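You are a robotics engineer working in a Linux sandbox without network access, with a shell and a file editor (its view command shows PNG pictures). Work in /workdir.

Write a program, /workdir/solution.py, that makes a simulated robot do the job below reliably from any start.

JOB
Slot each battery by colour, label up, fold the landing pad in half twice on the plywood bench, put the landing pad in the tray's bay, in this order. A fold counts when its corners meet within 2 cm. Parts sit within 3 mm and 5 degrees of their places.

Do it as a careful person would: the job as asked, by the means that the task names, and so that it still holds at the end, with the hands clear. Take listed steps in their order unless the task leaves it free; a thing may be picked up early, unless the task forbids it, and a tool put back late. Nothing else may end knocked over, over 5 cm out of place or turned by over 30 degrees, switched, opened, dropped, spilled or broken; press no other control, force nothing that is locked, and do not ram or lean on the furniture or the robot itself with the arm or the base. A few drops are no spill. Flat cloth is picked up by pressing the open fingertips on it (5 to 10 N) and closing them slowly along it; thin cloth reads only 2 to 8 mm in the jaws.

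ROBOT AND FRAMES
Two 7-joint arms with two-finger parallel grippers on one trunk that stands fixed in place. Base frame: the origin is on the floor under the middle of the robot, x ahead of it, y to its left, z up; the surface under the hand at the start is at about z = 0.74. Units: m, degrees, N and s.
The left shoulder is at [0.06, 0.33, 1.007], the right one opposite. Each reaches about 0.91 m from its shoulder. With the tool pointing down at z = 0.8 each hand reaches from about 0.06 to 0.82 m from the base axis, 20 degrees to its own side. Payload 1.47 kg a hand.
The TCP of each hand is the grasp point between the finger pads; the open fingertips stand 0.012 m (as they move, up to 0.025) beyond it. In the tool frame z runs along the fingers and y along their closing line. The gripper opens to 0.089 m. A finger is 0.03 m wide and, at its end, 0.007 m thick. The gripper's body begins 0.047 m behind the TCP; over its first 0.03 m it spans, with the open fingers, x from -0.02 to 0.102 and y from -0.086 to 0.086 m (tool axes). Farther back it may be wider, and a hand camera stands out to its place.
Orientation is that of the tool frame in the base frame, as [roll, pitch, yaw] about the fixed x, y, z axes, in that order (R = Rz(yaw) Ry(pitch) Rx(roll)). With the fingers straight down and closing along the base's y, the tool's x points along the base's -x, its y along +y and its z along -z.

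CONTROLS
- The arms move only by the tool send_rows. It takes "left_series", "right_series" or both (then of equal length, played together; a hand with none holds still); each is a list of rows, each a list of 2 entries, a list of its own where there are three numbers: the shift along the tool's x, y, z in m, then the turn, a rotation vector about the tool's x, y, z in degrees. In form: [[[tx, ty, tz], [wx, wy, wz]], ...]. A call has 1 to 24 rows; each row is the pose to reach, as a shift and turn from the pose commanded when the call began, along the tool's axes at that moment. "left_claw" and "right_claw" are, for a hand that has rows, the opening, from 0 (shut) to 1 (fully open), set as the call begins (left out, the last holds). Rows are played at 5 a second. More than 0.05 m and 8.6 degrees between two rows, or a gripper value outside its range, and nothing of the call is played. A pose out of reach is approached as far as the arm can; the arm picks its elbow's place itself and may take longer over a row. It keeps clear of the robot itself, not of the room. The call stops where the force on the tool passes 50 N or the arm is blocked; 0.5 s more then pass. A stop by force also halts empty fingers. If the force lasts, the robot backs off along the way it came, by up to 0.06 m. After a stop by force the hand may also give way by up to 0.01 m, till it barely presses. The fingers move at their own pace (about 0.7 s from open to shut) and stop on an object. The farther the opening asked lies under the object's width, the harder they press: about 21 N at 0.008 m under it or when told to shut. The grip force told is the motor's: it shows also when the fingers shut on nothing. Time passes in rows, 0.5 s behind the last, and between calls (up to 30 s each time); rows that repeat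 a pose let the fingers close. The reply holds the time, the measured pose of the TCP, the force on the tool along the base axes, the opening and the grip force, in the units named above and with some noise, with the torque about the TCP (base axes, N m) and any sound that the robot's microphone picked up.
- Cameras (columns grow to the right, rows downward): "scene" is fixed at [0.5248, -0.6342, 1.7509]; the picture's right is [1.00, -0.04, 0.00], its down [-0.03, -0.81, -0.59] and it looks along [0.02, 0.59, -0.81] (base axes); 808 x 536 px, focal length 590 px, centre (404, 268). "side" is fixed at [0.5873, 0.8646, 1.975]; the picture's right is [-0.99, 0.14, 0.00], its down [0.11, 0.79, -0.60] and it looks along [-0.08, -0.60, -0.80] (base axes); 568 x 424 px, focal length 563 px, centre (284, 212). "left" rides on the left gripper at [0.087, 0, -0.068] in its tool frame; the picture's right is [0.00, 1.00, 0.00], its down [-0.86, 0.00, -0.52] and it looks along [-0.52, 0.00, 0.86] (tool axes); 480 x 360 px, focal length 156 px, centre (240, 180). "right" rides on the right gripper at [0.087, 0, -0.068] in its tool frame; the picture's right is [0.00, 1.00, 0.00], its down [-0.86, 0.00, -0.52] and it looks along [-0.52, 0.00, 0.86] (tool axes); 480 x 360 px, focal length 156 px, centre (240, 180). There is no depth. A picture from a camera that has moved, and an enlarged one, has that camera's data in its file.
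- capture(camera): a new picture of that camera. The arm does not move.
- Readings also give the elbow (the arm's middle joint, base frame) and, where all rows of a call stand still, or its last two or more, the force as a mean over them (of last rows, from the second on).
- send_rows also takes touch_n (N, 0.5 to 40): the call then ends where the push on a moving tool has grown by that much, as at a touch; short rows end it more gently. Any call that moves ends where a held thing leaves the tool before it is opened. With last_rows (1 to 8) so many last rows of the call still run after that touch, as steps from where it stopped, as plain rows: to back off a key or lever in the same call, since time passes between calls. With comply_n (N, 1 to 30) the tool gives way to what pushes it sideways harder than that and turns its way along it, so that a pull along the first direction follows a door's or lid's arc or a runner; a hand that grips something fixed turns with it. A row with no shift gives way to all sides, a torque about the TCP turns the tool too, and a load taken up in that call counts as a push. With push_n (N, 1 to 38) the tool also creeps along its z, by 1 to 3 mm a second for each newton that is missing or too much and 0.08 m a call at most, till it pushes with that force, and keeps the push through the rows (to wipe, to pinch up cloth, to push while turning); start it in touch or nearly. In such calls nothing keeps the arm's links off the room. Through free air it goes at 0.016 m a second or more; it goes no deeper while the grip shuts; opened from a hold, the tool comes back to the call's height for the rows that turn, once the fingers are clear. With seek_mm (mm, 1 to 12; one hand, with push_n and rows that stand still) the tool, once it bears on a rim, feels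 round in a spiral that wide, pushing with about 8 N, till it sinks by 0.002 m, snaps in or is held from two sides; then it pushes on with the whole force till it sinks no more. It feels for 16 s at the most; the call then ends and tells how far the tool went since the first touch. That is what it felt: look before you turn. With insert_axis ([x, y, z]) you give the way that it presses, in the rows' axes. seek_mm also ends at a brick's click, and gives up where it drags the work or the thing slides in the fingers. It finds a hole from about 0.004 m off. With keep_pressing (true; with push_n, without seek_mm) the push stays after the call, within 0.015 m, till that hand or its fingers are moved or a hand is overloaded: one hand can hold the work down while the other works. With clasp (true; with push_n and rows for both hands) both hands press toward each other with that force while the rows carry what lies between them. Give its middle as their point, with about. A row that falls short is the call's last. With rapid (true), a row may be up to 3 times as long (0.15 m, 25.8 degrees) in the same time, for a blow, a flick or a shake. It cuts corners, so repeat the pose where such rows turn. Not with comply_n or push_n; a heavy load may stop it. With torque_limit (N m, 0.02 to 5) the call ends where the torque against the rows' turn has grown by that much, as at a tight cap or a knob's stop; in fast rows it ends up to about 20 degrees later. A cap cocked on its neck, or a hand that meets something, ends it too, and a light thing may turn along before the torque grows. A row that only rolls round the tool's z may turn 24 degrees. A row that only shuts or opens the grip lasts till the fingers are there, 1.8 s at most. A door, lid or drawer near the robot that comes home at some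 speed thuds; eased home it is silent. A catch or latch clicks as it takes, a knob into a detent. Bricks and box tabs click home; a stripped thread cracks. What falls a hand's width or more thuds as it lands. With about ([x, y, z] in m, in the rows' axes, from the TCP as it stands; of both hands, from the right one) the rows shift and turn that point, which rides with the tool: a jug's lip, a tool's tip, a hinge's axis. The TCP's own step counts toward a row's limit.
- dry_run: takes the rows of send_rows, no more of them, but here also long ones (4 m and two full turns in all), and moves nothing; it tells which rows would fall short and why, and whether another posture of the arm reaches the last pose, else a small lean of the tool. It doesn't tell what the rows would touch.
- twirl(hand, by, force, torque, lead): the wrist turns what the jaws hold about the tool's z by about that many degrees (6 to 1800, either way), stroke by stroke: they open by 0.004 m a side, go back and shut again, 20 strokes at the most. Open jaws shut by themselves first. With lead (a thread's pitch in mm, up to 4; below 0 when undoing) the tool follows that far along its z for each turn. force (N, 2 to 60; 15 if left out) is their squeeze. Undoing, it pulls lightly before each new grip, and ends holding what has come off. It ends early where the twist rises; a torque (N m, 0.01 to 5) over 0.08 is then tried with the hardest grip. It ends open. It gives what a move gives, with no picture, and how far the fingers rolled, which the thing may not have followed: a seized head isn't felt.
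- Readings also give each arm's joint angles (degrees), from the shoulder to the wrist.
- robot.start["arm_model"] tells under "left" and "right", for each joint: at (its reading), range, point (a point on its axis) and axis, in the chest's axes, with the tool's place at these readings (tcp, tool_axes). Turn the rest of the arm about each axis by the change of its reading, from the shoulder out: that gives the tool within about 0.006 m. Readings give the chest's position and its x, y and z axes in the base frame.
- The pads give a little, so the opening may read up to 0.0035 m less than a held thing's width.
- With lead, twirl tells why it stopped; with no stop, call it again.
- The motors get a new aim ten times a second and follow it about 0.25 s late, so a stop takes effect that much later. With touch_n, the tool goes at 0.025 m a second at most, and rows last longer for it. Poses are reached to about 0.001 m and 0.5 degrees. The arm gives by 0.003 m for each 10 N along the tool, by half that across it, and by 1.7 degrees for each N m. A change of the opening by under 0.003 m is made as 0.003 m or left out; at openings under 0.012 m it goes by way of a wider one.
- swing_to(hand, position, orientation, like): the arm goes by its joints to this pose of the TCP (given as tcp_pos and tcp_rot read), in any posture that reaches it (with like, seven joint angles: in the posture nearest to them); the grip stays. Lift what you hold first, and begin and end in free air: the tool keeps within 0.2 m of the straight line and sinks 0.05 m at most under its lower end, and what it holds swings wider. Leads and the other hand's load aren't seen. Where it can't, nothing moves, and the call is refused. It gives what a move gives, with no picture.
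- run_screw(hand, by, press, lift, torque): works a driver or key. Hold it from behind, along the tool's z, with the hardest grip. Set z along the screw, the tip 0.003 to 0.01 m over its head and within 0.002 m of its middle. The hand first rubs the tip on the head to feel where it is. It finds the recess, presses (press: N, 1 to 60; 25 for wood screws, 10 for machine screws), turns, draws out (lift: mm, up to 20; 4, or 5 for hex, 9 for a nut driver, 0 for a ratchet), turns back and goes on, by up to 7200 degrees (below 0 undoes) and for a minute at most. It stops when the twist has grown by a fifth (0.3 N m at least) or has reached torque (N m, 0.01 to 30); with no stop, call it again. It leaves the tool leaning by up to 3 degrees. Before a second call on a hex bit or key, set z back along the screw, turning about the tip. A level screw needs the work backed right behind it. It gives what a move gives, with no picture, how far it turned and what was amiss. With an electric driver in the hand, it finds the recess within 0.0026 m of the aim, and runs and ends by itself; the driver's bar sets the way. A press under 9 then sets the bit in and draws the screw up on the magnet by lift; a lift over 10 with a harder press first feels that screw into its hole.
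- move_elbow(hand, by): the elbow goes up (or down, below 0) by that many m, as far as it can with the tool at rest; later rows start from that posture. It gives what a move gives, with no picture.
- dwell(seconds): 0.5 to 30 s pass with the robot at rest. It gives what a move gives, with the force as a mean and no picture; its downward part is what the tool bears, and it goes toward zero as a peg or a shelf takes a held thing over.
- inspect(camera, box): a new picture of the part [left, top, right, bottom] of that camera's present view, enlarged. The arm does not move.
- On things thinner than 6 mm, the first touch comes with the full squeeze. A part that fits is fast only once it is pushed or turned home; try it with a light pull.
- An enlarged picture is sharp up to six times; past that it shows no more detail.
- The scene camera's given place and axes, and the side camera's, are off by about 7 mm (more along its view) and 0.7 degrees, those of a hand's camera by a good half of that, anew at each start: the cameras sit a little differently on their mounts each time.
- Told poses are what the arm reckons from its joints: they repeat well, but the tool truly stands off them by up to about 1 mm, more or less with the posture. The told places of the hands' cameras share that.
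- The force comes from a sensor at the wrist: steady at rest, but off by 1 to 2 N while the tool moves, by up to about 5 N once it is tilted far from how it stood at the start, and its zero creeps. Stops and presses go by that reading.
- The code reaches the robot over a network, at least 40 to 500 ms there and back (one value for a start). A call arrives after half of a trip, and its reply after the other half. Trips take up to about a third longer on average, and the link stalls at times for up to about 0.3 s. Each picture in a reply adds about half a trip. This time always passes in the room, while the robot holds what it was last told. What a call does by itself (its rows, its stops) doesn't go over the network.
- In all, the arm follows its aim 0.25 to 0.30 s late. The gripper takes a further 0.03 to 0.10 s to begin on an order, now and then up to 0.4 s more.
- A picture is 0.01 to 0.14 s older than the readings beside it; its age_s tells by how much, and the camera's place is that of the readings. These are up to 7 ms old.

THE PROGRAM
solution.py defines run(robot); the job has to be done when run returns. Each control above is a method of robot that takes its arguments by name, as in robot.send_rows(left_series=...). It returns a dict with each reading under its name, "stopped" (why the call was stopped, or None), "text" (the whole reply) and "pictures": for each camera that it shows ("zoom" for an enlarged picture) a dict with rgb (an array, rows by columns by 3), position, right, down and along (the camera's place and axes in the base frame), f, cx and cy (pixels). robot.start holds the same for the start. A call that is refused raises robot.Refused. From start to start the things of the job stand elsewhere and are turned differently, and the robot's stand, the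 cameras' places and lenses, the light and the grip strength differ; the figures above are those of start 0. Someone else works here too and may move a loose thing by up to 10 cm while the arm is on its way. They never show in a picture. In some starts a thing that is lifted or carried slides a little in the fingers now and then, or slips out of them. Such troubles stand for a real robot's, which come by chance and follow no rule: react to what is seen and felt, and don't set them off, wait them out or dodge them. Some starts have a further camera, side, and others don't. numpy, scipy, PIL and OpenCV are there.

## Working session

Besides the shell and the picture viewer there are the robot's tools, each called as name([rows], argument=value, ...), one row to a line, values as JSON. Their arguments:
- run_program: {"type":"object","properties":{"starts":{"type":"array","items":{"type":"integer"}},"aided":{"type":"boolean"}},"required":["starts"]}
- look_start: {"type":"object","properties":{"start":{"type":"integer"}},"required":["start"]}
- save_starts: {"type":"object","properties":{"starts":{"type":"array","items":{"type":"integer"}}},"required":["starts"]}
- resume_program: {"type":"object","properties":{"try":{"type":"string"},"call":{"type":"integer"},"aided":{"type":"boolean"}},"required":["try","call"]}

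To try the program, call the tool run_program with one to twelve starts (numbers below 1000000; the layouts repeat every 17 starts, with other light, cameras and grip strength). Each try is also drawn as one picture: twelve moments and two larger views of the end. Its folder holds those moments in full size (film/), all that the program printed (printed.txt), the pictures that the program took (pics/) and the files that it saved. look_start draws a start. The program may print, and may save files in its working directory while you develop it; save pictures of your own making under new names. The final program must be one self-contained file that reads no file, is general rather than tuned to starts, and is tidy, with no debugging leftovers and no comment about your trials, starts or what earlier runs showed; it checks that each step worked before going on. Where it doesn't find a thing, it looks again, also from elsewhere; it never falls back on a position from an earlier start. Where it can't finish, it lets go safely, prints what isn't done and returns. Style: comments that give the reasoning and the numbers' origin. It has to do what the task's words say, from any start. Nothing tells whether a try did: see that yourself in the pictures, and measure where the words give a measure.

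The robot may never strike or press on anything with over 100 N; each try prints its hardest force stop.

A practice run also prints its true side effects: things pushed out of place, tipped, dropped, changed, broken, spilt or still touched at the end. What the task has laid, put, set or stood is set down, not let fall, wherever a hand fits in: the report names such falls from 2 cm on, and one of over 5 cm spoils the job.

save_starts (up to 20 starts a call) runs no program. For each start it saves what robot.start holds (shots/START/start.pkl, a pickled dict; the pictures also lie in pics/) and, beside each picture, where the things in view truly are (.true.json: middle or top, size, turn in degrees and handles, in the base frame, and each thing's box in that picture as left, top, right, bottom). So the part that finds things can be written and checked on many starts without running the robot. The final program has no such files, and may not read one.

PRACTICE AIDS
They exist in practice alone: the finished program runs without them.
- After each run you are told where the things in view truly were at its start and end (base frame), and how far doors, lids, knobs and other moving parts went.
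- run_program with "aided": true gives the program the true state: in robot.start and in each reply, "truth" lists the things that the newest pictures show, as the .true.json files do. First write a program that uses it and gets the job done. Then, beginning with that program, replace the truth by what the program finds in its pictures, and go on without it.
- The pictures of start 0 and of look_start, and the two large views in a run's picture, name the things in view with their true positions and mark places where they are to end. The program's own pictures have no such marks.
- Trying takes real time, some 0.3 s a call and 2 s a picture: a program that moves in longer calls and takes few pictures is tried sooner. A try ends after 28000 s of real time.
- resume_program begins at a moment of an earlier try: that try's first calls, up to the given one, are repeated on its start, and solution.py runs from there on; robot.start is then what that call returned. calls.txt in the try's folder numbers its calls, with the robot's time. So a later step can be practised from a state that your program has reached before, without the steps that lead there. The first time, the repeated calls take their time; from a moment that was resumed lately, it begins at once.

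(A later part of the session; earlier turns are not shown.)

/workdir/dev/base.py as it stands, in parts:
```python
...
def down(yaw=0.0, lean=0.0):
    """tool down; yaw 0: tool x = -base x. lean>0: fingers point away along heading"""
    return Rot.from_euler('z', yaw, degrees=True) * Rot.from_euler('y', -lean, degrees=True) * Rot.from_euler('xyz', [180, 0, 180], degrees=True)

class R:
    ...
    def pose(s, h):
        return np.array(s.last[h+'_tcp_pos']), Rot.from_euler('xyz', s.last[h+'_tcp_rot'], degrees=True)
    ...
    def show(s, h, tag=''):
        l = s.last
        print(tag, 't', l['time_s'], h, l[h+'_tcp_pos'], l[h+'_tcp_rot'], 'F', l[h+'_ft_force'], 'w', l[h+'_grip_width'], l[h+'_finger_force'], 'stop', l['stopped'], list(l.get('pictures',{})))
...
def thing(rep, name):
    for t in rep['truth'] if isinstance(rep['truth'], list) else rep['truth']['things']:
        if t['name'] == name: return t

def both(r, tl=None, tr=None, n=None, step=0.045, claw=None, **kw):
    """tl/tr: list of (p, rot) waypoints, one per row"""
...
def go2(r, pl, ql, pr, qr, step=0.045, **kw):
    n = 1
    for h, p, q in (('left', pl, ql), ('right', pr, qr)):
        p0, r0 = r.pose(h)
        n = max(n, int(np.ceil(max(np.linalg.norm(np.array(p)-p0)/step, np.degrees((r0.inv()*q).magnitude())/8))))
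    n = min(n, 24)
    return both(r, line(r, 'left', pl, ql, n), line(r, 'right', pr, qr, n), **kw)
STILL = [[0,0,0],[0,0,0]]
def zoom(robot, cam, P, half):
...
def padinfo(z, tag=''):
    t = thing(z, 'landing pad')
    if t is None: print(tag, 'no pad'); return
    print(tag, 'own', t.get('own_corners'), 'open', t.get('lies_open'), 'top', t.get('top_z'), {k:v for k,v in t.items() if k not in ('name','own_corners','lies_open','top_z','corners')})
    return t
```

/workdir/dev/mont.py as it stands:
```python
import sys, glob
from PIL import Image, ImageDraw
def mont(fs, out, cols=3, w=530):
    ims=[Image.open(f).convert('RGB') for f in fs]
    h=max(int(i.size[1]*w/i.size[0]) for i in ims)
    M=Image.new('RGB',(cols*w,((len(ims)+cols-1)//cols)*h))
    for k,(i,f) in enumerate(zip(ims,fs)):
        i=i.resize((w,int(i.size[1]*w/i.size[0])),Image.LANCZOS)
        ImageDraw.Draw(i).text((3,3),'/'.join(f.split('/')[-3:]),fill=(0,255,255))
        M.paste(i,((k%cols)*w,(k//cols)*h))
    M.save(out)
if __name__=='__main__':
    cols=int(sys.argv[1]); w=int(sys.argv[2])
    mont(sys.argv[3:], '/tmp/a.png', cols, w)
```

run_program(starts=[14], aided=true)

```text
start 14: the program ran to its end; ended at 31 s after 22 calls; force stops 0; side effects: landing pad is still touched; picture: runs/003_start14/film.png
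truly, at the start (base frame, m): green flight pack middle [0.667, -0.139, 0.756], turned -65.0 degrees; pink flight pack middle [0.577, -0.002, 0.756], turned -84.0 degrees; white flight pack middle [0.567, -0.124, 0.756], turned -118.0 degrees; blue flight pack middle [0.652, -0.018, 0.756], turned -95.0 degrees; landing pad middle [0.6, 0.225, 0.741], its own corners [[0.468, 0.414, 0.741], [0.416, 0.091, 0.741], [0.743, 0.043, 0.741], [0.661, 0.239, 0.741]], 88% lying open; plywood bench top [0.625, -0.275, 0.74], turned -90.0 degrees; tray's bay top [0.714, -0.4, 0.744], turned -90.0 degrees; grey field tray middle [0.67, -0.4, 0.758], turned -90.0 degrees
truly, at the end (base frame, m): green flight pack middle [0.667, -0.139, 0.756], turned -65.0 degrees; pink flight pack middle [0.577, -0.002, 0.756], turned -84.0 degrees; white flight pack middle [0.567, -0.124, 0.756], turned -118.0 degrees; blue flight pack middle [0.652, -0.018, 0.756], turned -95.0 degrees; landing pad middle [0.575, 0.224, 0.787], its own corners [[0.516, 0.406, 0.87], [0.468, 0.081, 0.86], [0.697, 0.047, 0.741], [0.613, 0.241, 0.741]], 63% lying open; plywood bench top [0.625, -0.275, 0.74], turned -90.0 degrees; tray's bay top [0.714, -0.4, 0.744], turned -90.0 degrees; white lead middle [0.6, 0.585, 0.742]; white plug middle [0.698, 0.545, 0.746], turned -90.0 degrees; white plug middle [0.698, 0.625, 0.746], turned -90.0 degrees; yellow plug middle [0.698, 0.69, 0.746], turned -90.0 degrees; yellow lead middle [0.6, 0.73, 0.742]
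(right hand): the force on the tool changed by as much as was asked; the commanded pose now lies on the row's line, as far along as the tool got []
0.45 t 10.0 left [0.4904, 0.3897, 0.765] [-179.9, 0.1, -98.9] F [-2.1, 0.0, 8.0] w 0.0399 0.5 stop None []
0.45 t 10.0 right [0.4437, 0.1077, 0.7658] [179.8, -0.4, 80.9] F [-0.6, -1.6, 8.2] w 0.0403 1.0 stop None []
0.35 t 11.5 left [0.4906, 0.39, 0.7658] [-179.8, 0.2, -98.9] F [-0.2, 1.0, 7.0] w 0.0304 1.1 stop None []
0.35 t 11.5 right [0.4439, 0.108, 0.7666] [179.8, -0.6, 80.9] F [-0.5, -0.2, 7.2] w 0.0313 1.3 stop None []
0.25 t 13.1 left [0.4904, 0.39, 0.7662] [-179.6, 0.3, -98.9] F [0.4, 0.9, 5.1] w 0.0185 0.1 stop None []
0.25 t 13.1 right [0.4436, 0.1083, 0.7669] [179.8, -0.4, 80.9] F [0.2, 1.1, 5.9] w 0.0212 0.4 stop None []
0.15 t 14.6 left [0.491, 0.3902, 0.766] [-179.9, 0.3, -98.9] F [-0.9, 0.0, 7.1] w 0.012 0.3 stop None []
0.15 t 14.6 right [0.4436, 0.1081, 0.7669] [179.7, -0.7, 81.0] F [0.5, 1.2, 5.9] w 0.0107 0.3 stop None []
0.07 t 16.1 left [0.4904, 0.3899, 0.7657] [-179.7, 0.4, -98.8] F [-0.5, 0.6, 6.3] w 0.0048 3.1 stop None []
0.07 t 16.1 right [0.4439, 0.1084, 0.7666] [179.6, -0.4, 81.0] F [-0.3, -0.9, 7.9] w 0.0053 3.8 stop None []
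0.0 t 22.2 left [0.4913, 0.3902, 0.7658] [-179.5, 0.3, -98.8] F [0.0, -0.4, 6.8] w 0.0021 28.1 stop None []
0.0 t 22.2 right [0.444, 0.1081, 0.7666] [179.6, -0.4, 81.0] F [-0.5, -0.5, 6.7] w 0.0053 2.7 stop None []
real 30.29728889465332
 own [[0.484, 0.411, 0.74], [0.43, 0.091, 0.741], [0.734, 0.04, 0.741], [0.655, 0.238, 0.741]] open 0.85 top 0.754 {'centre': [0.594, 0.224, 0.741]}
 t 24.8 left [0.4873, 0.3899, 0.7964] [179.5, 0.0, -99.3] F [0.1, -0.1, -0.1] w 0.0021 27.9 stop None []
 t 24.8 right [0.4435, 0.1057, 0.7969] [-179.8, -0.1, 81.0] F [-0.1, -0.3, 0.4] w 0.0021 28.2 stop None []
 own [[0.482, 0.411, 0.761], [0.435, 0.086, 0.757], [0.73, 0.041, 0.741], [0.648, 0.236, 0.741]] open 0.84 top 0.785 {'centre': [0.587, 0.222, 0.747]}
 t 27.1 left [0.5212, 0.3845, 0.9048] [179.5, 0.0, -99.4] F [0.3, 0.1, -0.1] w 0.0021 28.7 stop None []
 t 27.1 right [0.4756, 0.1008, 0.9] [-179.9, 0.1, 80.5] F [0.3, -0.1, -0.5] w 0.0021 27.9 stop None []
real 3.9113049507141113
 own [[0.516, 0.406, 0.87], [0.468, 0.081, 0.86], [0.697, 0.047, 0.741], [0.613, 0.241, 0.741]] open 0.62 top 0.894 {'centre': [0.575, 0.224, 0.787]}
 own [[0.516, 0.406, 0.87], [0.468, 0.081, 0.86], [0.697, 0.047, 0.741], [0.613, 0.241, 0.741]] open 0.63 top 0.893 {'centre': [0.575, 0.224, 0.787]}
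```

```bash
cd /workdir; d=$(ls -d runs/* | tail -1); cat $d/printed.txt | tail -n +1 | cut -c1-260; python3 dev/mont.py 3 530 $(ls $d/pics/*.png | grep -v 000_)
```

```text
 t 3.4 left [0.4905, 0.3902, 0.841] [179.9, 0.1, -99.3] F [-0.2, 0.1, -0.3] w 0.0397 0.1 stop None []
 t 3.4 right [0.4444, 0.1065, 0.8403] [-179.8, 0.3, 80.8] F [0.2, -0.3, 0.0] w 0.0403 0.1 stop None []
time_s: 3.4
left_tcp_pos: [0.4905, 0.3902, 0.841]
left_tcp_rot: [179.9, 0.1, -99.3]
left_ft_force: [-0.2, 0.1, -0.3]
left_wrist_torque: [-0.02, -0.04, 0.01]
left_grip_width: 0.0397
left_finger_force: 0.1
left_joint angles: [5.8, 4.6, -13.8, 134.4, 1.5, 41.2, -108.3]
left_elbow: [0.1351, 0.3349, 1.2949]
right_tcp_pos: [0.4444, 0.1065, 0.8403]
right_tcp_rot: [-179.8, 0.3, 80.8]
right_ft_force: [0.2, -0.3, 0.0]
right_wrist_torque: [0.04, 0.02, -0.01]
right_grip_width: 0.0403
right_finger_force: 0.1
right_joint angles: [175.6, -62.8, -102.6, 94.1, -62.8, 77.2, 2.7]
right_elbow: [0.329, -0.2989, 1.1312]
left joints allow a turn about the tool's z of: [60.0, -280.0]
right joints allow a turn about the tool's z of: [170.0, -180.0]
chest position: [-0.0, 0.0001, 1.0071]
chest axes: [[1.0, 0.0001, 0.0], [-0.0001, 1.0, 0.0], [0.0, 0.0, 1.0]]
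 t 4.6 left [0.4896, 0.3903, 0.7813] [-180.0, 0.1, -98.9] F [0.1, 0.2, 0.3] w 0.0397 0.1 stop None []
 t 4.6 right [0.4435, 0.1072, 0.7813] [179.8, -0.3, 80.9] F [0.4, 0.3, -0.1] w 0.0403 0.0 stop None []
 t 6.5 left [0.4897, 0.3907, 0.7653] [-179.9, 0.1, -98.9] F [0.2, -0.1, 0.9] w 0.0397 0.5 stop stopped in row 6 (left hand): the force on the tool changed by as much as was asked; the commanded pose now lies on the row's line, as far along as the tool got []
 t 8.3 right [0.4434, 0.1074, 0.766] [179.8, -0.3, 80.9] F [0.2, 0.2, 1.0] w 0.0403 0.0 stop stopped in row 6 (right hand): the force on the tool changed by as much as was asked; the commanded pose now lies on the row's line, as far along as the tool got []
0.45 t 10.0 left [0.4904, 0.3897, 0.765] [-179.9, 0.1, -98.9] F [-2.1, 0.0, 8.0] w 0.0399 0.5 stop None []
0.45 t 10.0 right [0.4437, 0.1077, 0.7658] [179.8, -0.4, 80.9] F [-0.6, -1.6, 8.2] w 0.0403 1.0 stop None []
0.35 t 11.5 left [0.4906, 0.39, 0.7658] [-179.8, 0.2, -98.9] F [-0.2, 1.0, 7.0] w 0.0304 1.1 stop None []
0.35 t 11.5 right [0.4439, 0.108, 0.7666] [179.8, -0.6, 80.9] F [-0.5, -0.2, 7.2] w 0.0313 1.3 stop None []
0.25 t 13.1 left [0.4904, 0.39, 0.7662] [-179.6, 0.3, -98.9] F [0.4, 0.9, 5.1] w 0.0185 0.1 stop None []
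0.25 t 13.1 right [0.4436, 0.1083, 0.7669] [179.8, -0.4, 80.9] F [0.2, 1.1, 5.9] w 0.0212 0.4 stop None []
0.15 t 14.6 left [0.491, 0.3902, 0.766] [-179.9, 0.3, -98.9] F [-0.9, 0.0, 7.1] w 0.012 0.3 stop None []
0.15 t 14.6 right [0.4436, 0.1081, 0.7669] [179.7, -0.7, 81.0] F [0.5, 1.2, 5.9] w 0.0107 0.3 stop None []
0.07 t 16.1 left [0.4904, 0.3899, 0.7657] [-179.7, 0.4, -98.8] F [-0.5, 0.6, 6.3] w 0.0048 3.1 stop None []
0.07 t 16.1 right [0.4439, 0.1084, 0.7666] [179.6, -0.4, 81.0] F [-0.3, -0.9, 7.9] w 0.0053 3.8 stop None []
0.0 t 22.2 left [0.4913, 0.3902, 0.7658] [-179.5, 0.3, -98.8] F [0.0, -0.4, 6.8] w 0.0021 28.1 stop None []
0.0 t 22.2 right [0.444, 0.1081, 0.7666] [179.6, -0.4, 81.0] F [-0.5, -0.5, 6.7] w 0.0053 2.7 stop None []
real 30.29728889465332
 own [[0.484, 0.411, 0.74], [0.43, 0.091, 0.741], [0.734, 0.04, 0.741], [0.655, 0.238, 0.741]] open 0.85 top 0.754 {'centre': [0.594, 0.224, 0.741]}
 t 24.8 left [0.4873, 0.3899, 0.7964] [179.5, 0.0, -99.3] F [0.1, -0.1, -0.1] w 0.0021 27.9 stop None []
 t 24.8 right [0.4435, 0.1057, 0.7969] [-179.8, -0.1, 81.0] F [-0.1, -0.3, 0.4] w 0.0021 28.2 stop None []
 own [[0.482, 0.411, 0.761], [0.435, 0.086, 0.757], [0.73, 0.041, 0.741], [0.648, 0.236, 0.741]] open 0.84 top 0.785 {'centre': [0.587, 0.222, 0.747]}
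 t 27.1 left [0.5212, 0.3845, 0.9048] [179.5, 0.0, -99.4] F [0.3, 0.1, -0.1] w 0.0021 28.7 stop None []
 t 27.1 right [0.4756, 0.1008, 0.9] [-179.9, 0.1, 80.5] F [0.3, -0.1, -0.5] w 0.0021 27.9 stop None []
real 3.9113049507141113
 own [[0.516, 0.406, 0.87], [0.468, 0.081, 0.86], [0.697, 0.047, 0.741], [0.613, 0.241, 0.741]] open 0.62 top 0.894 {'centre': [0.575, 0.224, 0.787]}
 own [[0.516, 0.406, 0.87], [0.468, 0.081, 0.86], [0.697, 0.047, 0.741], [0.613, 0.241, 0.741]] open 0.63 top 0.893 {'centre': [0.575, 0.224, 0.787]}
```

View /tmp/a.png

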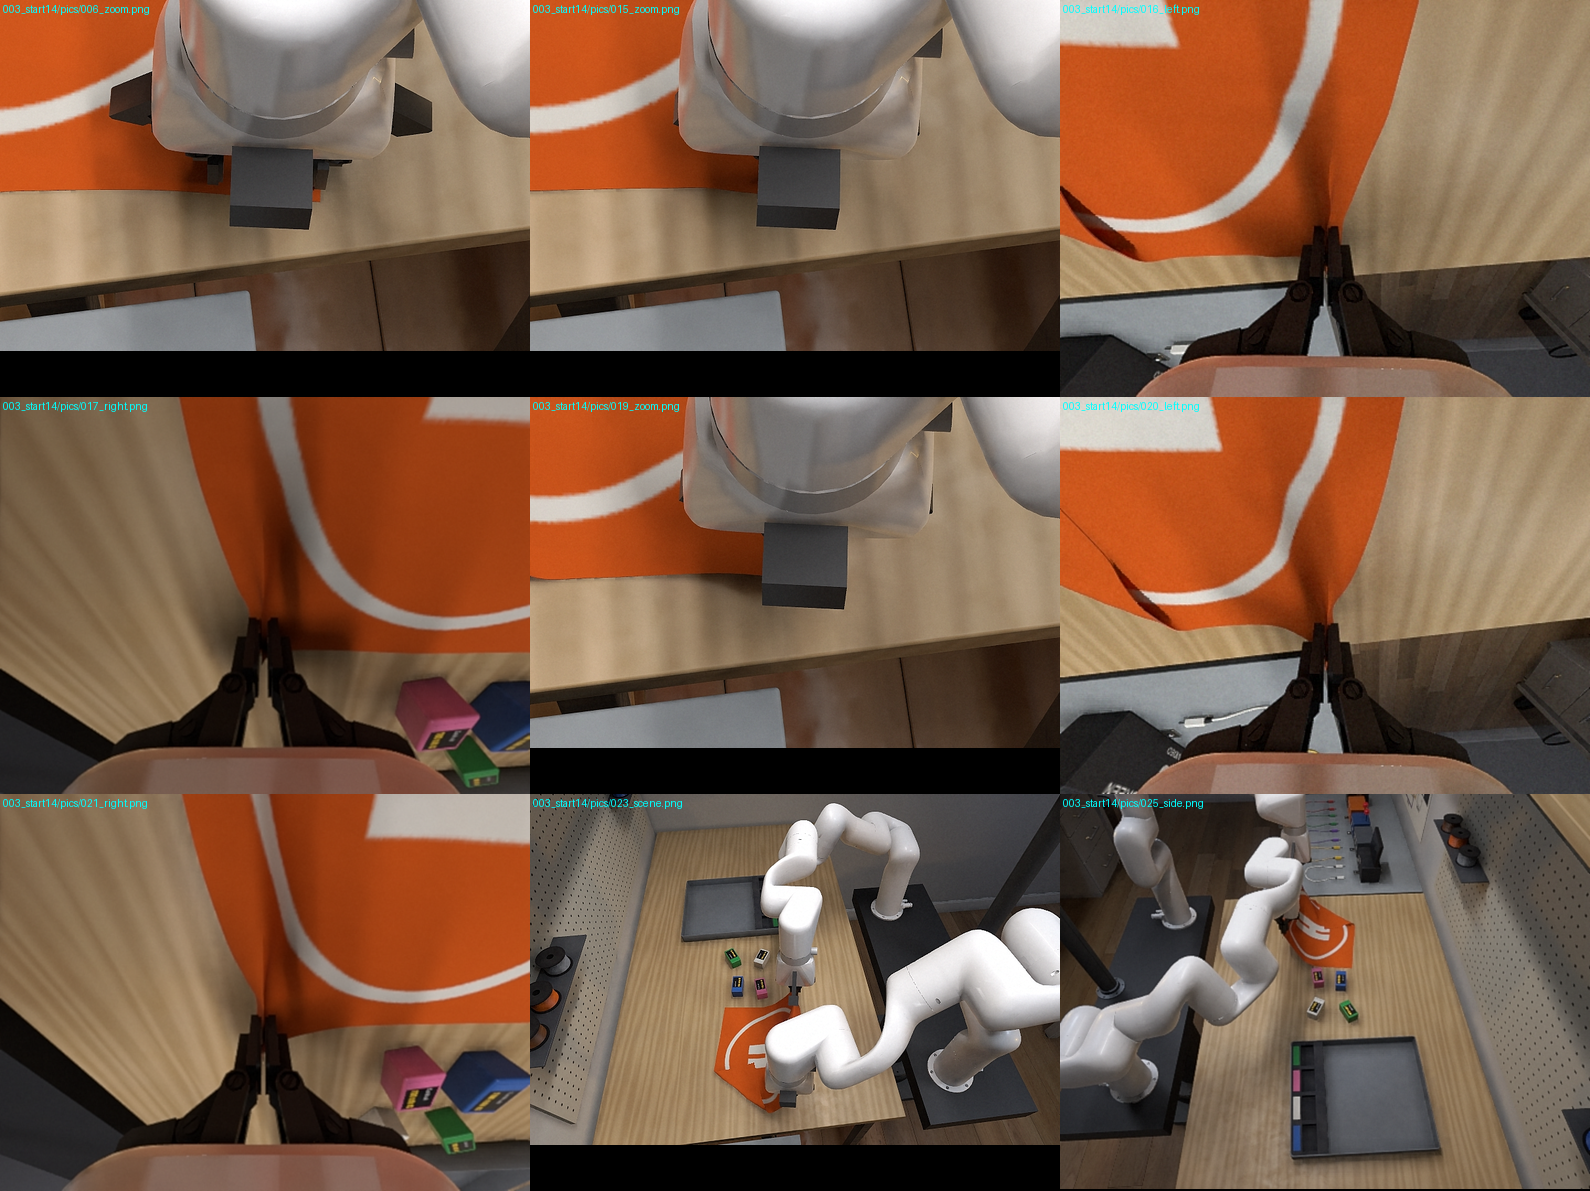

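```bash
cd /workdir; cat >> dev/base.py <<'EOF'

class Kin:
    def __init__(s, start, h):
        m = start['arm_model'][h]
        s.at = np.radians(m['at']); s.rng = np.radians(m['range'])
        s.pt = np.array(m['point']); s.ax = np.array(m['axis']); s.ax /= np.linalg.norm(s.ax,axis=1)[:,None]
        s.tcp = np.array(m['tcp']); s.T = np.array(m['tool_axes']).T
        s.c = np.array(start['chest position']); s.C = np.array(start['chest axes']).T
    def fk(s, q):
        Rm = s.C.copy(); t = s.c.copy(); P=[]; A=[]
        for i in range(7):
            P.append(Rm@s.pt[i]+t); A.append(Rm@s.ax[i])
            Ri = Rot.from_rotvec(s.ax[i]*(q[i]-s.at[i])).as_matrix()
            t = t + Rm@(s.pt[i]-Ri@s.pt[i]); Rm = Rm@Ri
        return Rm@s.tcp+t, Rm@s.T, np.array(P), np.array(A)
    def ik(s, p, rot, q0, fix=2):
        q = np.radians(q0).astype(float); Rt = rot.as_matrix()
        for it in range(200):
            x, Rm, P, A = s.fk(q)
            e = np.r_[p-x, 0.3*Rot.from_matrix(Rt@Rm.T).as_rotvec()]
            if np.linalg.norm(e) < 2e-4: break
            J = np.c_[np.cross(A, x-P), 0.3*A].T
            if fix is not None: J[:,fix] = 0
            dq = J.T@np.linalg.solve(J@J.T+1e-3*np.eye(6), e)
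            q += dq*min(1, 0.3/np.abs(dq).max())
            q[6] = (q[6]+np.pi)%(2*np.pi)-np.pi
            q[:6] = np.clip(q[:6], s.rng[:6,0], s.rng[:6,1])
        return np.degrees(q), np.linalg.norm(e)
EOF
cat > /tmp/t.py <<'EOF'
exec(open('/workdir/dev/base.py').read())
np.set_printoptions(precision=3, suppress=True, linewidth=200)
for s in range(17):
    st = pickle.load(open(f'/workdir/shots/{s}/start.pkl','rb'))
    print(s, st['left_tcp_pos'], st['left_joint angles'], st['right_tcp_pos'], st['right_joint angles'], st['arm_model']['left']['point'][0], list(st['pictures']), st['pictures']['left']['f'], st['pictures']['scene']['f'])
st = pickle.load(open('/workdir/shots/14/start.pkl','rb'))
for h in ('left','right'):
    k = Kin(st,h)
    sg = 1 if h=='right' else -1
    for p in [(0.42,-0.2*sg,1.05),(0.45,0.1*sg,0.765),(0.6,0.1*sg,0.765),(0.7,-0.1*sg,0.765),(0.65,-0.05*sg,1.12),(0.35,-0.05*sg,0.765),(0.35,-0.3*sg,0.765)]:
        for yaw in (0,90,-90):
            q,e = k.ik(np.array(p), down(yaw), [30,10,0,110,0,70,0])
            print(h,p,yaw,q.round(0),round(e,4))
EOF
python3 /tmp/t.py
```

```text
0 [0.4259, 0.1819, 1.0563] [39.1, -17.0, -14.6, 119.1, -4.3, 77.4, -153.9] [0.416, -0.203, 1.0591] [80.3, -32.1, -46.6, 120.5, -22.9, 83.4, -138.8] [0.06, 0.33, 0.0] ['scene', 'right', 'left', 'side'] 155.5 589.8
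1 [0.4456, 0.1253, 1.0522] [41.0, -8.5, -12.1, 112.0, -1.8, 76.4, -150.5] [0.5548, -0.3392, 0.9904] [104.3, -36.4, -87.4, 106.1, -37.2, 78.6, -153.8] [0.06, 0.33, 0.0] ['scene', 'right', 'left', 'side'] 155.5 585.9
2 [0.4228, 0.1887, 1.0423] [39.0, -18.1, -15.2, 122.3, -4.8, 75.3, -154.3] [0.4314, -0.1689, 1.0441] [84.8, -25.4, -50.8, 118.6, -19.8, 78.7, -139.0] [0.06, 0.33, 0.0] ['scene', 'right', 'left', 'side'] 155.5 450.8
3 [0.4386, 0.1477, 1.0467] [40.3, -11.8, -13.2, 116.0, -2.8, 75.5, -151.9] [0.4098, -0.216, 1.0921] [80.3, -34.4, -44.8, 116.3, -23.5, 89.5, -138.8] [0.06, 0.33, 0.0] ['scene', 'right', 'left', 'side'] 155.5 598.1
4 [0.4486, 0.1136, 1.0256] [31.9, -6.5, -2.6, 114.4, -0.3, 72.1, -150.6] [0.4252, -0.2493, 1.0548] [90.7, -46.4, -53.9, 120.2, -35.8, 91.2, -133.6] [0.06, 0.33, 0.0] ['scene', 'right', 'left', 'side'] 155.5 600.8
5 [0.4453, 0.1259, 1.0288] [40.7, -8.3, -12.0, 115.6, -1.8, 72.6, -150.5] [0.4172, -0.2004, 1.0469] [80.8, -32.0, -47.6, 122.1, -23.3, 81.4, -138.4] [0.06, 0.33, 0.0] ['scene', 'right', 'left', 'side'] 155.5 435.1
6 [0.3865, 0.063, 1.0733] [37.2, -11.2, 1.9, 111.4, 0.4, 79.7, -141.1] [0.4095, -0.3103, 1.0467] [61.7, -38.3, -43.3, 126.7, -25.3, 83.8, -152.0] [0.06, 0.33, 0.0] ['scene', 'right', 'left', 'side'] 155.5 736.3
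7 [0.4163, 0.2038, 1.0315] [38.2, -20.4, -16.0, 125.9, -5.8, 73.9, -155.0] [0.4639, -0.1861, 0.9904] [100.8, -31.4, -68.8, 120.8, -30.4, 74.1, -135.6] [0.06, 0.33, 0.0] ['scene', 'right', 'left', 'side'] 155.5 598.7
8 [0.4164, 0.2019, 1.0922] [63.9, -24.4, -34.6, 115.3, -13.7, 85.4, -147.0] [0.4222, -0.1917, 1.02] [80.8, -29.4, -49.4, 125.1, -22.6, 76.1, -138.9] [0.06, 0.33, 0.0] ['scene', 'right', 'left', 'side'] 155.5 509.5
9 [0.4506, 0.104, 0.9869] [27.0, -4.1, 3.0, 118.3, 0.2, 65.8, -150.1] [0.5646, -0.3346, 1.0103] [108.3, -38.9, -86.9, 101.0, -39.4, 83.5, -152.2] [0.06, 0.33, 0.0] ['scene', 'right', 'left', 'side'] 155.5 610.7
10 [0.4504, 0.1101, 1.0504] [27.3, -6.2, 2.0, 110.1, 0.2, 76.0, -150.6] [0.4689, -0.2614, 0.9988] [97.3, -47.2, -66.5, 120.6, -42.3, 84.6, -135.2] [0.06, 0.33, 0.0] ['scene', 'right', 'left', 'side'] 155.5 565.8
11 [0.4511, 0.1027, 1.0051] [27.3, -4.6, 2.8, 115.7, 0.2, 68.8, -150.0] [0.3928, -0.2447, 1.0923] [76.3, -40.0, -41.8, 119.8, -25.4, 92.0, -139.0] [0.06, 0.33, 0.0] ['scene', 'right', 'left', 'side'] 155.5 504.6
12 [0.4022, 0.2273, 1.0319] [36.9, -24.7, -16.7, 129.1, -7.3, 74.9, -156.5] [0.4335, -0.1622, 1.0511] [85.4, -23.8, -50.8, 116.7, -18.6, 79.4, -139.4] [0.06, 0.33, 0.0] ['scene', 'right', 'left', 'side'] 155.5 560.0
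13 [0.415, 0.205, 1.0699] [37.7, -20.6, -15.0, 119.8, -5.3, 80.3, -155.5] [0.4236, -0.1868, 1.0143] [81.3, -28.3, -50.0, 125.3, -22.1, 74.9, -139.0] [0.06, 0.33, 0.0] ['scene', 'right', 'left', 'side'] 155.5 562.0
14 [0.4789, 0.1154, 0.9839] [24.2, -0.4, 3.0, 114.6, 0.1, 65.7, -152.8] [0.4483, -0.2107, 1.0092] [96.6, -39.2, -62.6, 122.0, -34.8, 80.5, -133.3] [0.06, 0.33, 0.0] ['scene', 'right', 'left', 'side'] 155.5 523.1
15 [0.4345, 0.1605, 0.9959] [39.2, -12.6, -13.7, 125.1, -3.2, 67.1, -152.9] [0.425, -0.1834, 1.0133] [81.6, -27.4, -50.2, 125.1, -21.6, 74.4, -139.2] [0.06, 0.33, 0.0] ['scene', 'right', 'left', 'side'] 155.5 606.7
16 [0.4462, 0.1215, 1.0165] [40.8, -7.6, -11.7, 116.9, -1.7, 70.6, -150.2] [0.372, -0.276, 1.0782] [72.0, -47.0, -39.8, 125.7, -27.9, 93.4, -139.3] [0.06, 0.33, 0.0] ['scene', 'right', 'left', 'side'] 155.5 481.8
left (0.42, 0.2, 1.05) 0 [  20.  -19.    0.  122.    0.   76. -160.] 0.0
left (0.42, 0.2, 1.05) 90 [ 20. -19.   0. 122.   0.  76. -70.] 0.0
left (0.42, 0.2, 1.05) -90 [ 20. -19.   0. 122.   0.  76. 110.] 0.0
left (0.45, -0.1, 0.765) 0 [  48.   36.    0.  101.   -0.   43. -132.] 0.0001
left (0.45, -0.1, 0.765) 90 [ 48.  36.   0. 101.  -0.  43. -42.] 0.0001
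left (0.45, -0.1, 0.765) -90 [ 48.  36.   0. 101.  -0.  43. 138.] 0.0
left (0.6, -0.1, 0.765) 0 [  39.   59.    0.   60.   -0.   61. -141.] 0.0001
left (0.6, -0.1, 0.765) 90 [ 39.  59.   0.  61.  -0.  60. -51.] 0.0001
left (0.6, -0.1, 0.765) -90 [ 39.  59.   0.  61.  -0.  60. 129.] 0.0002
left (0.7, 0.1, 0.765) 0 [  20.   56.    0.   66.   -0.   58. -160.] 0.0001
left (0.7, 0.1, 0.765) 90 [ 20.  56.   0.  66.  -0.  58. -70.] 0.0001
left (0.7, 0.1, 0.765) -90 [ 20.  56.   0.  66.  -0.  58. 110.] 0.0001
left (0.65, 0.05, 1.12) 0 [  25.   48.    0.   23.   -0.  107. -155.] 0.0241
left (0.65, 0.05, 1.12) 90 [ 25.  48.   0.  23.  -0. 107. -65.] 0.0241
left (0.65, 0.05, 1.12) -90 [ 25.  48.   0.  23.  -0. 107. 115.] 0.0241
left (0.35, 0.05, 0.765) 0 [  44.   11.    0.  143.   -0.   26. -136.] 0.0
left (0.35, 0.05, 0.765) 90 [ 44.  11.   0. 143.  -0.  26. -46.] 0.0
left (0.35, 0.05, 0.765) -90 [ 44.  11.   0. 143.   0.  26. 134.] 0.0
left (0.35, 0.3, 0.765) 0 [   6.   -6.    0.  165.   -0.   21. -174.] 0.0001
left (0.35, 0.3, 0.765) 90 [  6.  -6.   0. 165.  -0.  21. -84.] 0.0001
left (0.35, 0.3, 0.765) -90 [  6.  -6.   0. 165.   0.  21.  96.] 0.0001
right (0.42, -0.2, 1.05) 0 [  20.  -19.    0.  122.    0.   76. -160.] 0.0
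right (0.42, -0.2, 1.05) 90 [ 20. -19.   0. 122.   0.  76. 110.] 0.0
right (0.42, -0.2, 1.05) -90 [ 20. -19.   0. 122.   0.  76. -70.] 0.0
right (0.45, 0.1, 0.765) 0 [  48.   36.    0.  101.   -0.   42. -132.] 0.0001
right (0.45, 0.1, 0.765) 90 [ 48.  36.   0. 101.   0.  42. 138.] 0.0
right (0.45, 0.1, 0.765) -90 [ 48.  36.   0. 101.  -0.  42. -42.] 0.0001
right (0.6, 0.1, 0.765) 0 [  38.   59.    0.   61.    0.   60. -141.] 0.0001
right (0.6, 0.1, 0.765) 90 [ 39.  59.   0.  61.   0.  60. 129.] 0.0001
right (0.6, 0.1, 0.765) -90 [ 38.  59.   0.  61.   0.  60. -51.] 0.0001
right (0.7, -0.1, 0.765) 0 [  20.   56.    0.   66.    0.   58. -160.] 0.0001
right (0.7, -0.1, 0.765) 90 [ 20.  56.   0.  66.   0.  58. 110.] 0.0001
right (0.7, -0.1, 0.765) -90 [ 20.  56.   0.  66.   0.  58. -70.] 0.0001
right (0.65, -0.05, 1.12) 0 [  25.   48.    0.   23.    0.  107. -155.] 0.0238
right (0.65, -0.05, 1.12) 90 [ 25.  48.   0.  23.   0. 107. 115.] 0.0237
right (0.65, -0.05, 1.12) -90 [ 25.  48.   0.  23.   0. 107. -65.] 0.0238
right (0.35, -0.05, 0.765) 0 [  44.   11.    0.  143.   -0.   26. -136.] 0.0
right (0.35, -0.05, 0.765) 90 [ 44.  11.   0. 143.   0.  26. 134.] 0.0
right (0.35, -0.05, 0.765) -90 [ 44.  11.   0. 143.  -0.  26. -46.] 0.0
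right (0.35, -0.3, 0.765) 0 [   6.   -6.    0.  165.   -0.   21. -174.] 0.0001
right (0.35, -0.3, 0.765) 90 [  6.  -6.   0. 165.   0.  21.  96.] 0.0001
right (0.35, -0.3, 0.765) -90 [  6.  -6.   0. 165.  -0.  21. -84.] 0.0001
```

```bash
cd /workdir; cat >> dev/base.py <<'EOF'

UP = np.array([0,0,1.])
def swing(r, kin, h, p, q):
    jq, e = kin[h].ik(np.array(p), q, [30,10,0,110,0,70,0])
    r.last = r.r.swing_to(hand=h, position=[float(v) for v in p], orientation=[float(v) for v in q.as_euler('xyz', degrees=True)], like=[float(v) for v in jq])
    print('swing', h, jq.round(0), '->', r.last[h+'_joint angles'], r.last['time_s'], r.last['stopped'])
def joints(r): print('   q', r.last['left_joint angles'], r.last['right_joint angles'], r.last['stopped'])
def path2(r, pts, ql, qr, off, step=0.03, **kw):
    """pts: polyline of the midpoint; off: left - mid"""
    for p in pts:
        go2(r, p+off, ql, p-off, qr, step=step, **kw)
EOF
cat > dev/e2.py <<'EOF'
def run(robot):
    r = R(robot); kin = {h: Kin(robot.start, h) for h in ('left','right')}
    pad = thing(robot.start, 'landing pad')
    C = np.array(pad['own_corners'])
    ey = C[0]-C[1]; ey[2]=0; ey/=np.linalg.norm(ey); ex = np.array([ey[1],-ey[0],0])
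    yaw = np.degrees(np.arctan2(ex[1],ex[0]))
    ql = down(yaw+90); qr = down(yaw-90)
    gl = C[0]+0.015*ex-0.016*ey; gr = C[1]+0.015*ex+0.016*ey
    swing(r, kin, 'left', gl+0.15*UP, ql); swing(r, kin, 'right', gr+0.15*UP, qr)
    go2(r, gl+0.032*UP, ql, gr+0.032*UP, qr, claw=0.30); r.show('left'); r.show('right'); joints(r)
    t=time.time()
    for c in (0.30,0.2,0.1,0.0):
        r.last = robot.send_rows(left_series=[STILL]*3, right_series=[STILL]*3, left_claw=c, right_claw=c, push_n=7)
        r.show('left',c); r.show('right',c)
    print('real', time.time()-t)
    go2(r, gl+0.06*UP, ql, gr+0.06*UP, qr, step=0.02); r.show('left'); r.show('right')
    padinfo(robot.capture(camera='left'))
    off = np.array([0, np.linalg.norm(gl-gr)/2, 0])
    ql = down(90); qr = down(-90)
    t=time.time()
    path2(r, [np.array([0.45,0.15,1.13])], ql, qr, off); r.show('left'); r.show('right'); joints(r)
    print('real', time.time()-t)
    padinfo(robot.capture(camera='scene'))
    robot.dwell(seconds=1.5)
    padinfo(robot.capture(camera='side'))
    padinfo(robot.capture(camera='left'))
    padinfo(robot.capture(camera='right'))
EOF
cat dev/base.py dev/e2.py > solution.py
```

```text
(no output)
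```

run_program(starts=[14], aided=true)

```text
start 14: the program ran to its end; ended at 23 s after 15 calls; force stops 0; side effects: landing pad is still touched; picture: runs/004_start14/film.png
truly, at the start (base frame, m): green flight pack middle [0.667, -0.139, 0.756], turned -65.0 degrees; pink flight pack middle [0.577, -0.002, 0.756], turned -84.0 degrees; white flight pack middle [0.567, -0.124, 0.756], turned -118.0 degrees; blue flight pack middle [0.652, -0.018, 0.756], turned -95.0 degrees; landing pad middle [0.6, 0.225, 0.741], its own corners [[0.468, 0.414, 0.741], [0.416, 0.091, 0.741], [0.743, 0.043, 0.741], [0.661, 0.239, 0.741]], 88% lying open; plywood bench top [0.625, -0.275, 0.74], turned -90.0 degrees; tray's bay top [0.714, -0.4, 0.744], turned -90.0 degrees; grey field tray middle [0.67, -0.4, 0.758], turned -90.0 degrees
truly, at the end (base frame, m): green flight pack middle [0.667, -0.139, 0.756], turned -65.0 degrees; pink flight pack middle [0.577, -0.002, 0.756], turned -84.0 degrees; white flight pack middle [0.567, -0.124, 0.756], turned -118.0 degrees; blue flight pack middle [0.652, -0.018, 0.756], turned -95.0 degrees; landing pad middle [0.451, 0.147, 0.955], its own corners [[0.45, 0.314, 1.105], [0.45, -0.011, 1.105], [0.446, -0.02, 0.793], [0.454, 0.314, 0.794]], 10% lying open; plywood bench top [0.625, -0.275, 0.74], turned -90.0 degrees; tray's bay top [0.714, -0.4, 0.744], turned -90.0 degrees
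98.7, 0.8, 57.5, -32.0] 5.6 None
 t 6.9 left [0.48, 0.3962, 0.7735] [-179.9, -0.2, -99.2] F [0.1, 0.3, 0.0] w 0.0269 0.1 stop None []
 t 6.9 right [0.4337, 0.1039, 0.7733] [-179.7, 0.3, 80.9] F [0.0, -0.4, 0.2] w 0.0269 0.0 stop None []
   q [3.7, 12.8, -12.3, 138.3, 5.9, 29.3, -112.6] [49.9, 34.4, -0.7, 102.7, 0.7, 43.3, -32.1] None
0.3 t 8.2 left [0.4802, 0.3963, 0.766] [-179.7, -0.1, -99.2] F [-0.6, 0.0, 2.7] w 0.0269 0.0 stop None []
0.3 t 8.2 right [0.4334, 0.1037, 0.7664] [-179.9, 0.2, 80.9] F [0.1, -0.1, 3.4] w 0.0269 0.1 stop None []
0.2 t 10.0 left [0.4814, 0.3964, 0.7664] [-179.6, 0.0, -99.2] F [-1.0, -0.3, 6.3] w 0.0168 0.4 stop None []
0.2 t 10.0 right [0.4343, 0.1043, 0.7665] [179.9, 0.0, 80.8] F [-0.5, -1.1, 7.4] w 0.0172 0.7 stop None []
0.1 t 11.9 left [0.4829, 0.3964, 0.7658] [-179.7, 0.0, -99.2] F [0.3, -0.1, 6.6] w 0.008 0.7 stop None []
0.1 t 11.9 right [0.4345, 0.1048, 0.7661] [-180.0, -0.2, 80.9] F [-0.5, -0.1, 7.1] w 0.0067 0.7 stop None []
0.0 t 14.0 left [0.4828, 0.3961, 0.7655] [-179.5, 0.1, -99.2] F [-0.2, -0.5, 7.4] w 0.0021 28.0 stop None []
0.0 t 14.0 right [0.4346, 0.1047, 0.7658] [179.7, 0.0, 80.9] F [0.1, 0.0, 6.1] w 0.0021 24.1 stop None []
real 17.15575337409973
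 t 15.9 left [0.4779, 0.3961, 0.7971] [179.7, 0.0, -99.2] F [-0.2, -0.1, -0.2] w 0.0021 27.9 stop None []
 t 15.9 right [0.432, 0.1031, 0.795] [-179.6, 0.3, 80.9] F [0.5, -0.1, -0.1] w 0.0021 23.6 stop None []
 own [[0.48, 0.41, 0.772], [0.43, 0.091, 0.77], [0.734, 0.042, 0.741], [0.651, 0.237, 0.741]] open 0.86 top 0.783 {'centre': [0.589, 0.223, 0.745]}
 t 19.5 left [0.4507, 0.299, 1.1304] [179.9, -0.1, -89.7] F [-0.1, 0.2, 0.0] w 0.0021 28.7 stop None []
 t 19.5 right [0.45, 0.001, 1.1307] [-179.8, -0.2, 89.6] F [0.0, 0.1, 0.0] w 0.0021 24.3 stop None []
   q [9.5, -15.4, -4.1, 105.9, -1.0, 89.5, -84.2] [40.3, 8.7, -0.1, 79.4, 0.3, 91.9, -49.4] None
real 9.20832633972168
 own [[0.45, 0.314, 1.105], [0.45, -0.011, 1.105], [0.461, -0.02, 0.793], [0.469, 0.313, 0.795]] open 0.11 top 1.116 {'centre': [0.453, 0.147, 0.956]}
 own [[0.45, 0.314, 1.105], [0.45, -0.011, 1.105], [0.443, -0.02, 0.793], [0.459, 0.314, 0.794]] open 0.1 top 1.116 {'centre': [0.452, 0.147, 0.955]}
 own [[0.45, 0.314, 1.105], [0.45, -0.011, 1.105], [0.448, -0.02, 0.793], [0.458, 0.314, 0.794]] open 0.1 top 1.116 {'centre': [0.452, 0.147, 0.955]}
 own [[0.45, 0.314, 1.105], [0.45, -0.011, 1.105], [0.448, -0.02, 0.793], [0.455, 0.314, 0.794]] open 0.1 top 1.116 {'centre': [0.451, 0.147, 0.955]}
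```

```bash
cd /workdir; d=$(ls -d runs/* | tail -1); head -8 $d/printed.txt | cut -c1-260; cat $d/calls.txt | tr '\n' ';'; python3 dev/mont.py 3 530 $(ls $d/pics/*.png | grep -v 000_)
```

```text
swing left [  -9.   -3.    0.  133.   -0.   49. -108.] -> [5.0, -2.6, -13.7, 133.2, -1.0, 49.3, -107.3] 2.5 None
swing right [ 49.  24.   0.  99.   0.  58. -32.] -> [50.9, 23.5, -1.8, 98.7, 0.8, 57.5, -32.0] 5.6 None
 t 6.9 left [0.48, 0.3962, 0.7735] [-179.9, -0.2, -99.2] F [0.1, 0.3, 0.0] w 0.0269 0.1 stop None []
 t 6.9 right [0.4337, 0.1039, 0.7733] [-179.7, 0.3, 80.9] F [0.0, -0.4, 0.2] w 0.0269 0.0 stop None []
   q [3.7, 12.8, -12.3, 138.3, 5.9, 29.3, -112.6] [49.9, 34.4, -0.7, 102.7, 0.7, 43.3, -32.1] None
0.3 t 8.2 left [0.4802, 0.3963, 0.766] [-179.7, -0.1, -99.2] F [-0.6, 0.0, 2.7] w 0.0269 0.0 stop None []
0.3 t 8.2 right [0.4334, 0.1037, 0.7664] [-179.9, 0.2, 80.9] F [0.1, -0.1, 3.4] w 0.0269 0.1 stop None []
0.2 t 10.0 left [0.4814, 0.3964, 0.7664] [-179.6, 0.0, -99.2] F [-1.0, -0.3, 6.3] w 0.0168 0.4 stop None []
1 2.5 s swing_to;2 5.6 s swing_to;3 6.9 s send_rows;4 8.2 s send_rows;5 10.0 s send_rows;6 11.9 s send_rows;7 14.0 s send_rows;8 15.9 s send_rows;9 16.1 s capture;10 19.5 s send_rows;11 19.7 s capture;12 22.0 s dwell;13 22.2 s capture;14 22.5 s capture;15 22.8 s capture;
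```

View /tmp/a.png

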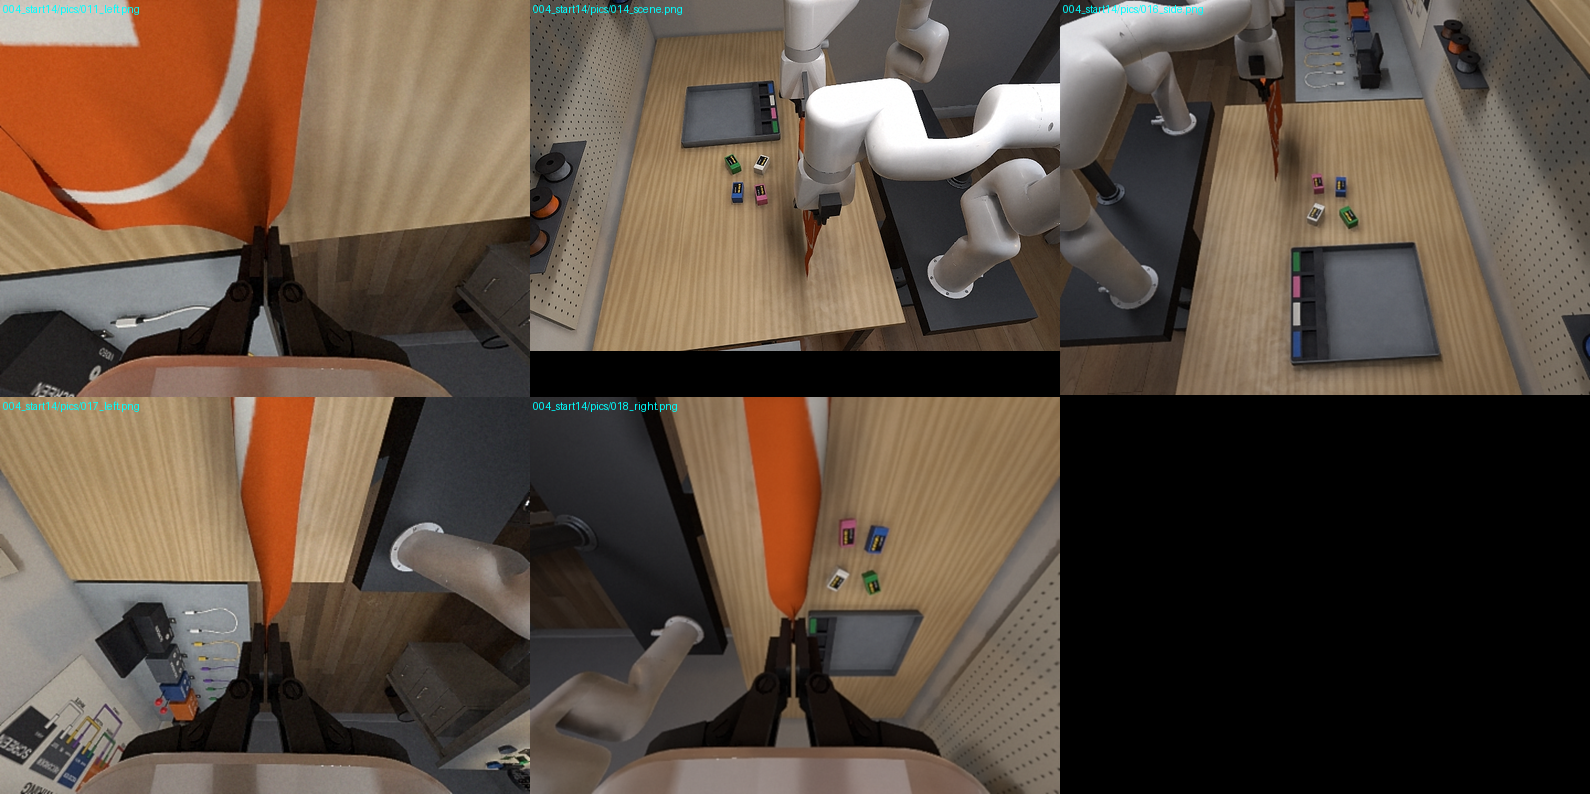

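```bash
cd /workdir; cat >> dev/base.py <<'EOF'

def track(r, pts, off, ql, qr, step=0.025, **kw):
    """both hands along a polyline of their midpoint"""
    pts = np.array([(r.pose('left')[0]+r.pose('right')[0])/2]+list(pts))
    s = np.r_[0, np.cumsum(np.linalg.norm(np.diff(pts,axis=0),axis=1))]
    n = int(np.ceil(s[-1]/step)); u = np.linspace(0, s[-1], n+1)[1:]
    P = np.stack([np.interp(u, s, pts[:,k]) for k in range(3)],1)
    for i in range(0, n, 24):
        both(r, [(p+off,ql) for p in P[i:i+24]], [(p-off,qr) for p in P[i:i+24]], **kw)
def track1(r, h, pts, q, step=0.025, **kw):
    pts = np.array([r.pose(h)[0]]+list(pts))
    s = np.r_[0, np.cumsum(np.linalg.norm(np.diff(pts,axis=0),axis=1))]
    n = int(np.ceil(s[-1]/step)); u = np.linspace(0, s[-1], n+1)[1:]
    P = np.stack([np.interp(u, s, pts[:,k]) for k in range(3)],1)
    for i in range(0, n, 24):
        t = [(p,q) for p in P[i:i+24]]
        both(r, t if h=='left' else None, t if h=='right' else None, **kw)
def pinch(r, hands, c0=0.3, f=7):
    for c in (c0, c0, c0*2/3, c0/3, 0.0):
        a = {}
        for h in hands: a[h+'_series'] = [STILL]*2; a[h+'_claw'] = c
        r.last = r.r.send_rows(push_n=f, **a)
    for h in hands: r.show(h, 'pinch')
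def own(r, tag=''):
    t = padinfo(r.last, tag)
    return np.array(t['own_corners'])
EOF
cat > dev/e3.py <<'EOF'
def run(robot):
    r = R(robot)
    off = np.array([0, 0.149, 0]); ql = down(90); qr = down(-90)
    yc = 0.17
    track(r, [[0.36,yc,1.11]], off, ql, qr); robot.dwell(seconds=1)
    track(r, [[0.36,yc,1.085],[0.39,yc,1.05],[0.58,yc,0.86],[0.62,yc,0.83]], off, ql, qr); joints(r)
    z = robot.capture(camera='scene'); C = np.array(padinfo(z, 'laid')['own_corners'])
    robot.capture(camera='side'); robot.capture(camera='left'); robot.capture(camera='right')
    m = (C[2]+C[3])/2; xe = m[0]+0.015; yc = m[1]
    track(r, [[0.56,yc,0.87],[0.48,yc,0.86],[xe+0.03,yc,0.82],[xe,yc,0.785]], off, ql, qr); joints(r)
    padinfo(robot.capture(camera='left'),'over'); robot.capture(camera='right')
    track(r, [[xe,yc,0.771]], off, ql, qr, step=0.005); r.show('left')
    r.last = robot.send_rows(left_series=[STILL]*3, right_series=[STILL]*3, left_claw=0.35, right_claw=0.35)
    padinfo(robot.capture(camera='left'),'open'); 
    track(r, [[xe,yc,0.87]], off, ql, qr, step=0.015)
    padinfo(robot.capture(camera='left'),'up'); robot.capture(camera='right')
    padinfo(zoom(robot,'side',[0.45,yc,0.74],0.25))
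EOF
cat dev/base.py dev/e3.py > solution.py
```

```text
(no output)
```

resume_program(try="004_start14", call=15, aided=true)

```text
start 14: the program ran to its end; ended at 42 s after 18 calls; force stops 0; side effects: none; picture: runs/005_start14/film.png
truly, at the start (base frame, m): green flight pack middle [0.667, -0.139, 0.756], turned -65.0 degrees; pink flight pack middle [0.577, -0.002, 0.756], turned -84.0 degrees; white flight pack middle [0.567, -0.124, 0.756], turned -118.0 degrees; blue flight pack middle [0.652, -0.018, 0.756], turned -95.0 degrees; landing pad middle [0.6, 0.225, 0.741], its own corners [[0.468, 0.414, 0.741], [0.416, 0.091, 0.741], [0.743, 0.043, 0.741], [0.661, 0.239, 0.741]], 88% lying open; plywood bench top [0.625, -0.275, 0.74], turned -90.0 degrees; tray's bay top [0.714, -0.4, 0.744], turned -90.0 degrees; grey field tray middle [0.67, -0.4, 0.758], turned -90.0 degrees
truly, at the end (base frame, m): green flight pack middle [0.667, -0.139, 0.756], turned -65.0 degrees; pink flight pack middle [0.577, -0.002, 0.756], turned -84.0 degrees; white flight pack middle [0.567, -0.124, 0.756], turned -118.0 degrees; blue flight pack middle [0.652, -0.018, 0.756], turned -95.0 degrees; landing pad middle [0.431, 0.167, 0.742], its own corners [[0.355, 0.335, 0.741], [0.36, 0.007, 0.743], [0.352, 0.002, 0.741], [0.36, 0.337, 0.741]], 50% lying open; plywood bench top [0.625, -0.275, 0.74], turned -90.0 degrees; tray's bay top [0.714, -0.4, 0.744], turned -90.0 degrees; white lead middle [0.6, 0.585, 0.742]; white plug middle [0.698, 0.545, 0.746], turned -90.0 degrees
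   q [7.3, 26.6, -6.7, 105.1, 3.9, 48.6, -91.6] [34.1, 46.4, -3.0, 71.9, 2.3, 62.1, -59.2] None
laid own [[0.62, 0.332, 0.805], [0.62, 0.008, 0.804], [0.352, 0.002, 0.741], [0.361, 0.337, 0.741]] open 0.81 top 0.816 {'centre': [0.511, 0.167, 0.751]}
   q [8.3, -7.6, -6.5, 161.3, -1.9, 26.2, -86.2] [49.0, 17.1, -0.5, 129.0, -0.1, 33.6, -41.6] None
over own [[0.371, 0.332, 0.76], [0.371, 0.008, 0.759], [0.352, 0.002, 0.741], [0.36, 0.337, 0.741]] open 0.49 top 0.771 {'centre': [0.431, 0.167, 0.743]}
 t 36.6 left [0.3716, 0.3188, 0.7709] [-179.9, 0.0, -90.3] F [-0.1, -0.1, 0.2] w 0.0021 28.2 stop None []
open own [[0.355, 0.335, 0.741], [0.36, 0.007, 0.743], [0.352, 0.002, 0.741], [0.36, 0.337, 0.741]] open 0.5 top 0.755 {'centre': [0.431, 0.167, 0.742]}
up own [[0.355, 0.335, 0.741], [0.36, 0.007, 0.743], [0.352, 0.002, 0.741], [0.36, 0.337, 0.741]] open 0.5 top 0.755 {'centre': [0.431, 0.167, 0.742]}
 own [[0.355, 0.335, 0.741], [0.36, 0.007, 0.743], [0.352, 0.002, 0.741], [0.36, 0.337, 0.741]] open 0.5 top 0.755 {'centre': [0.431, 0.167, 0.742]}
```

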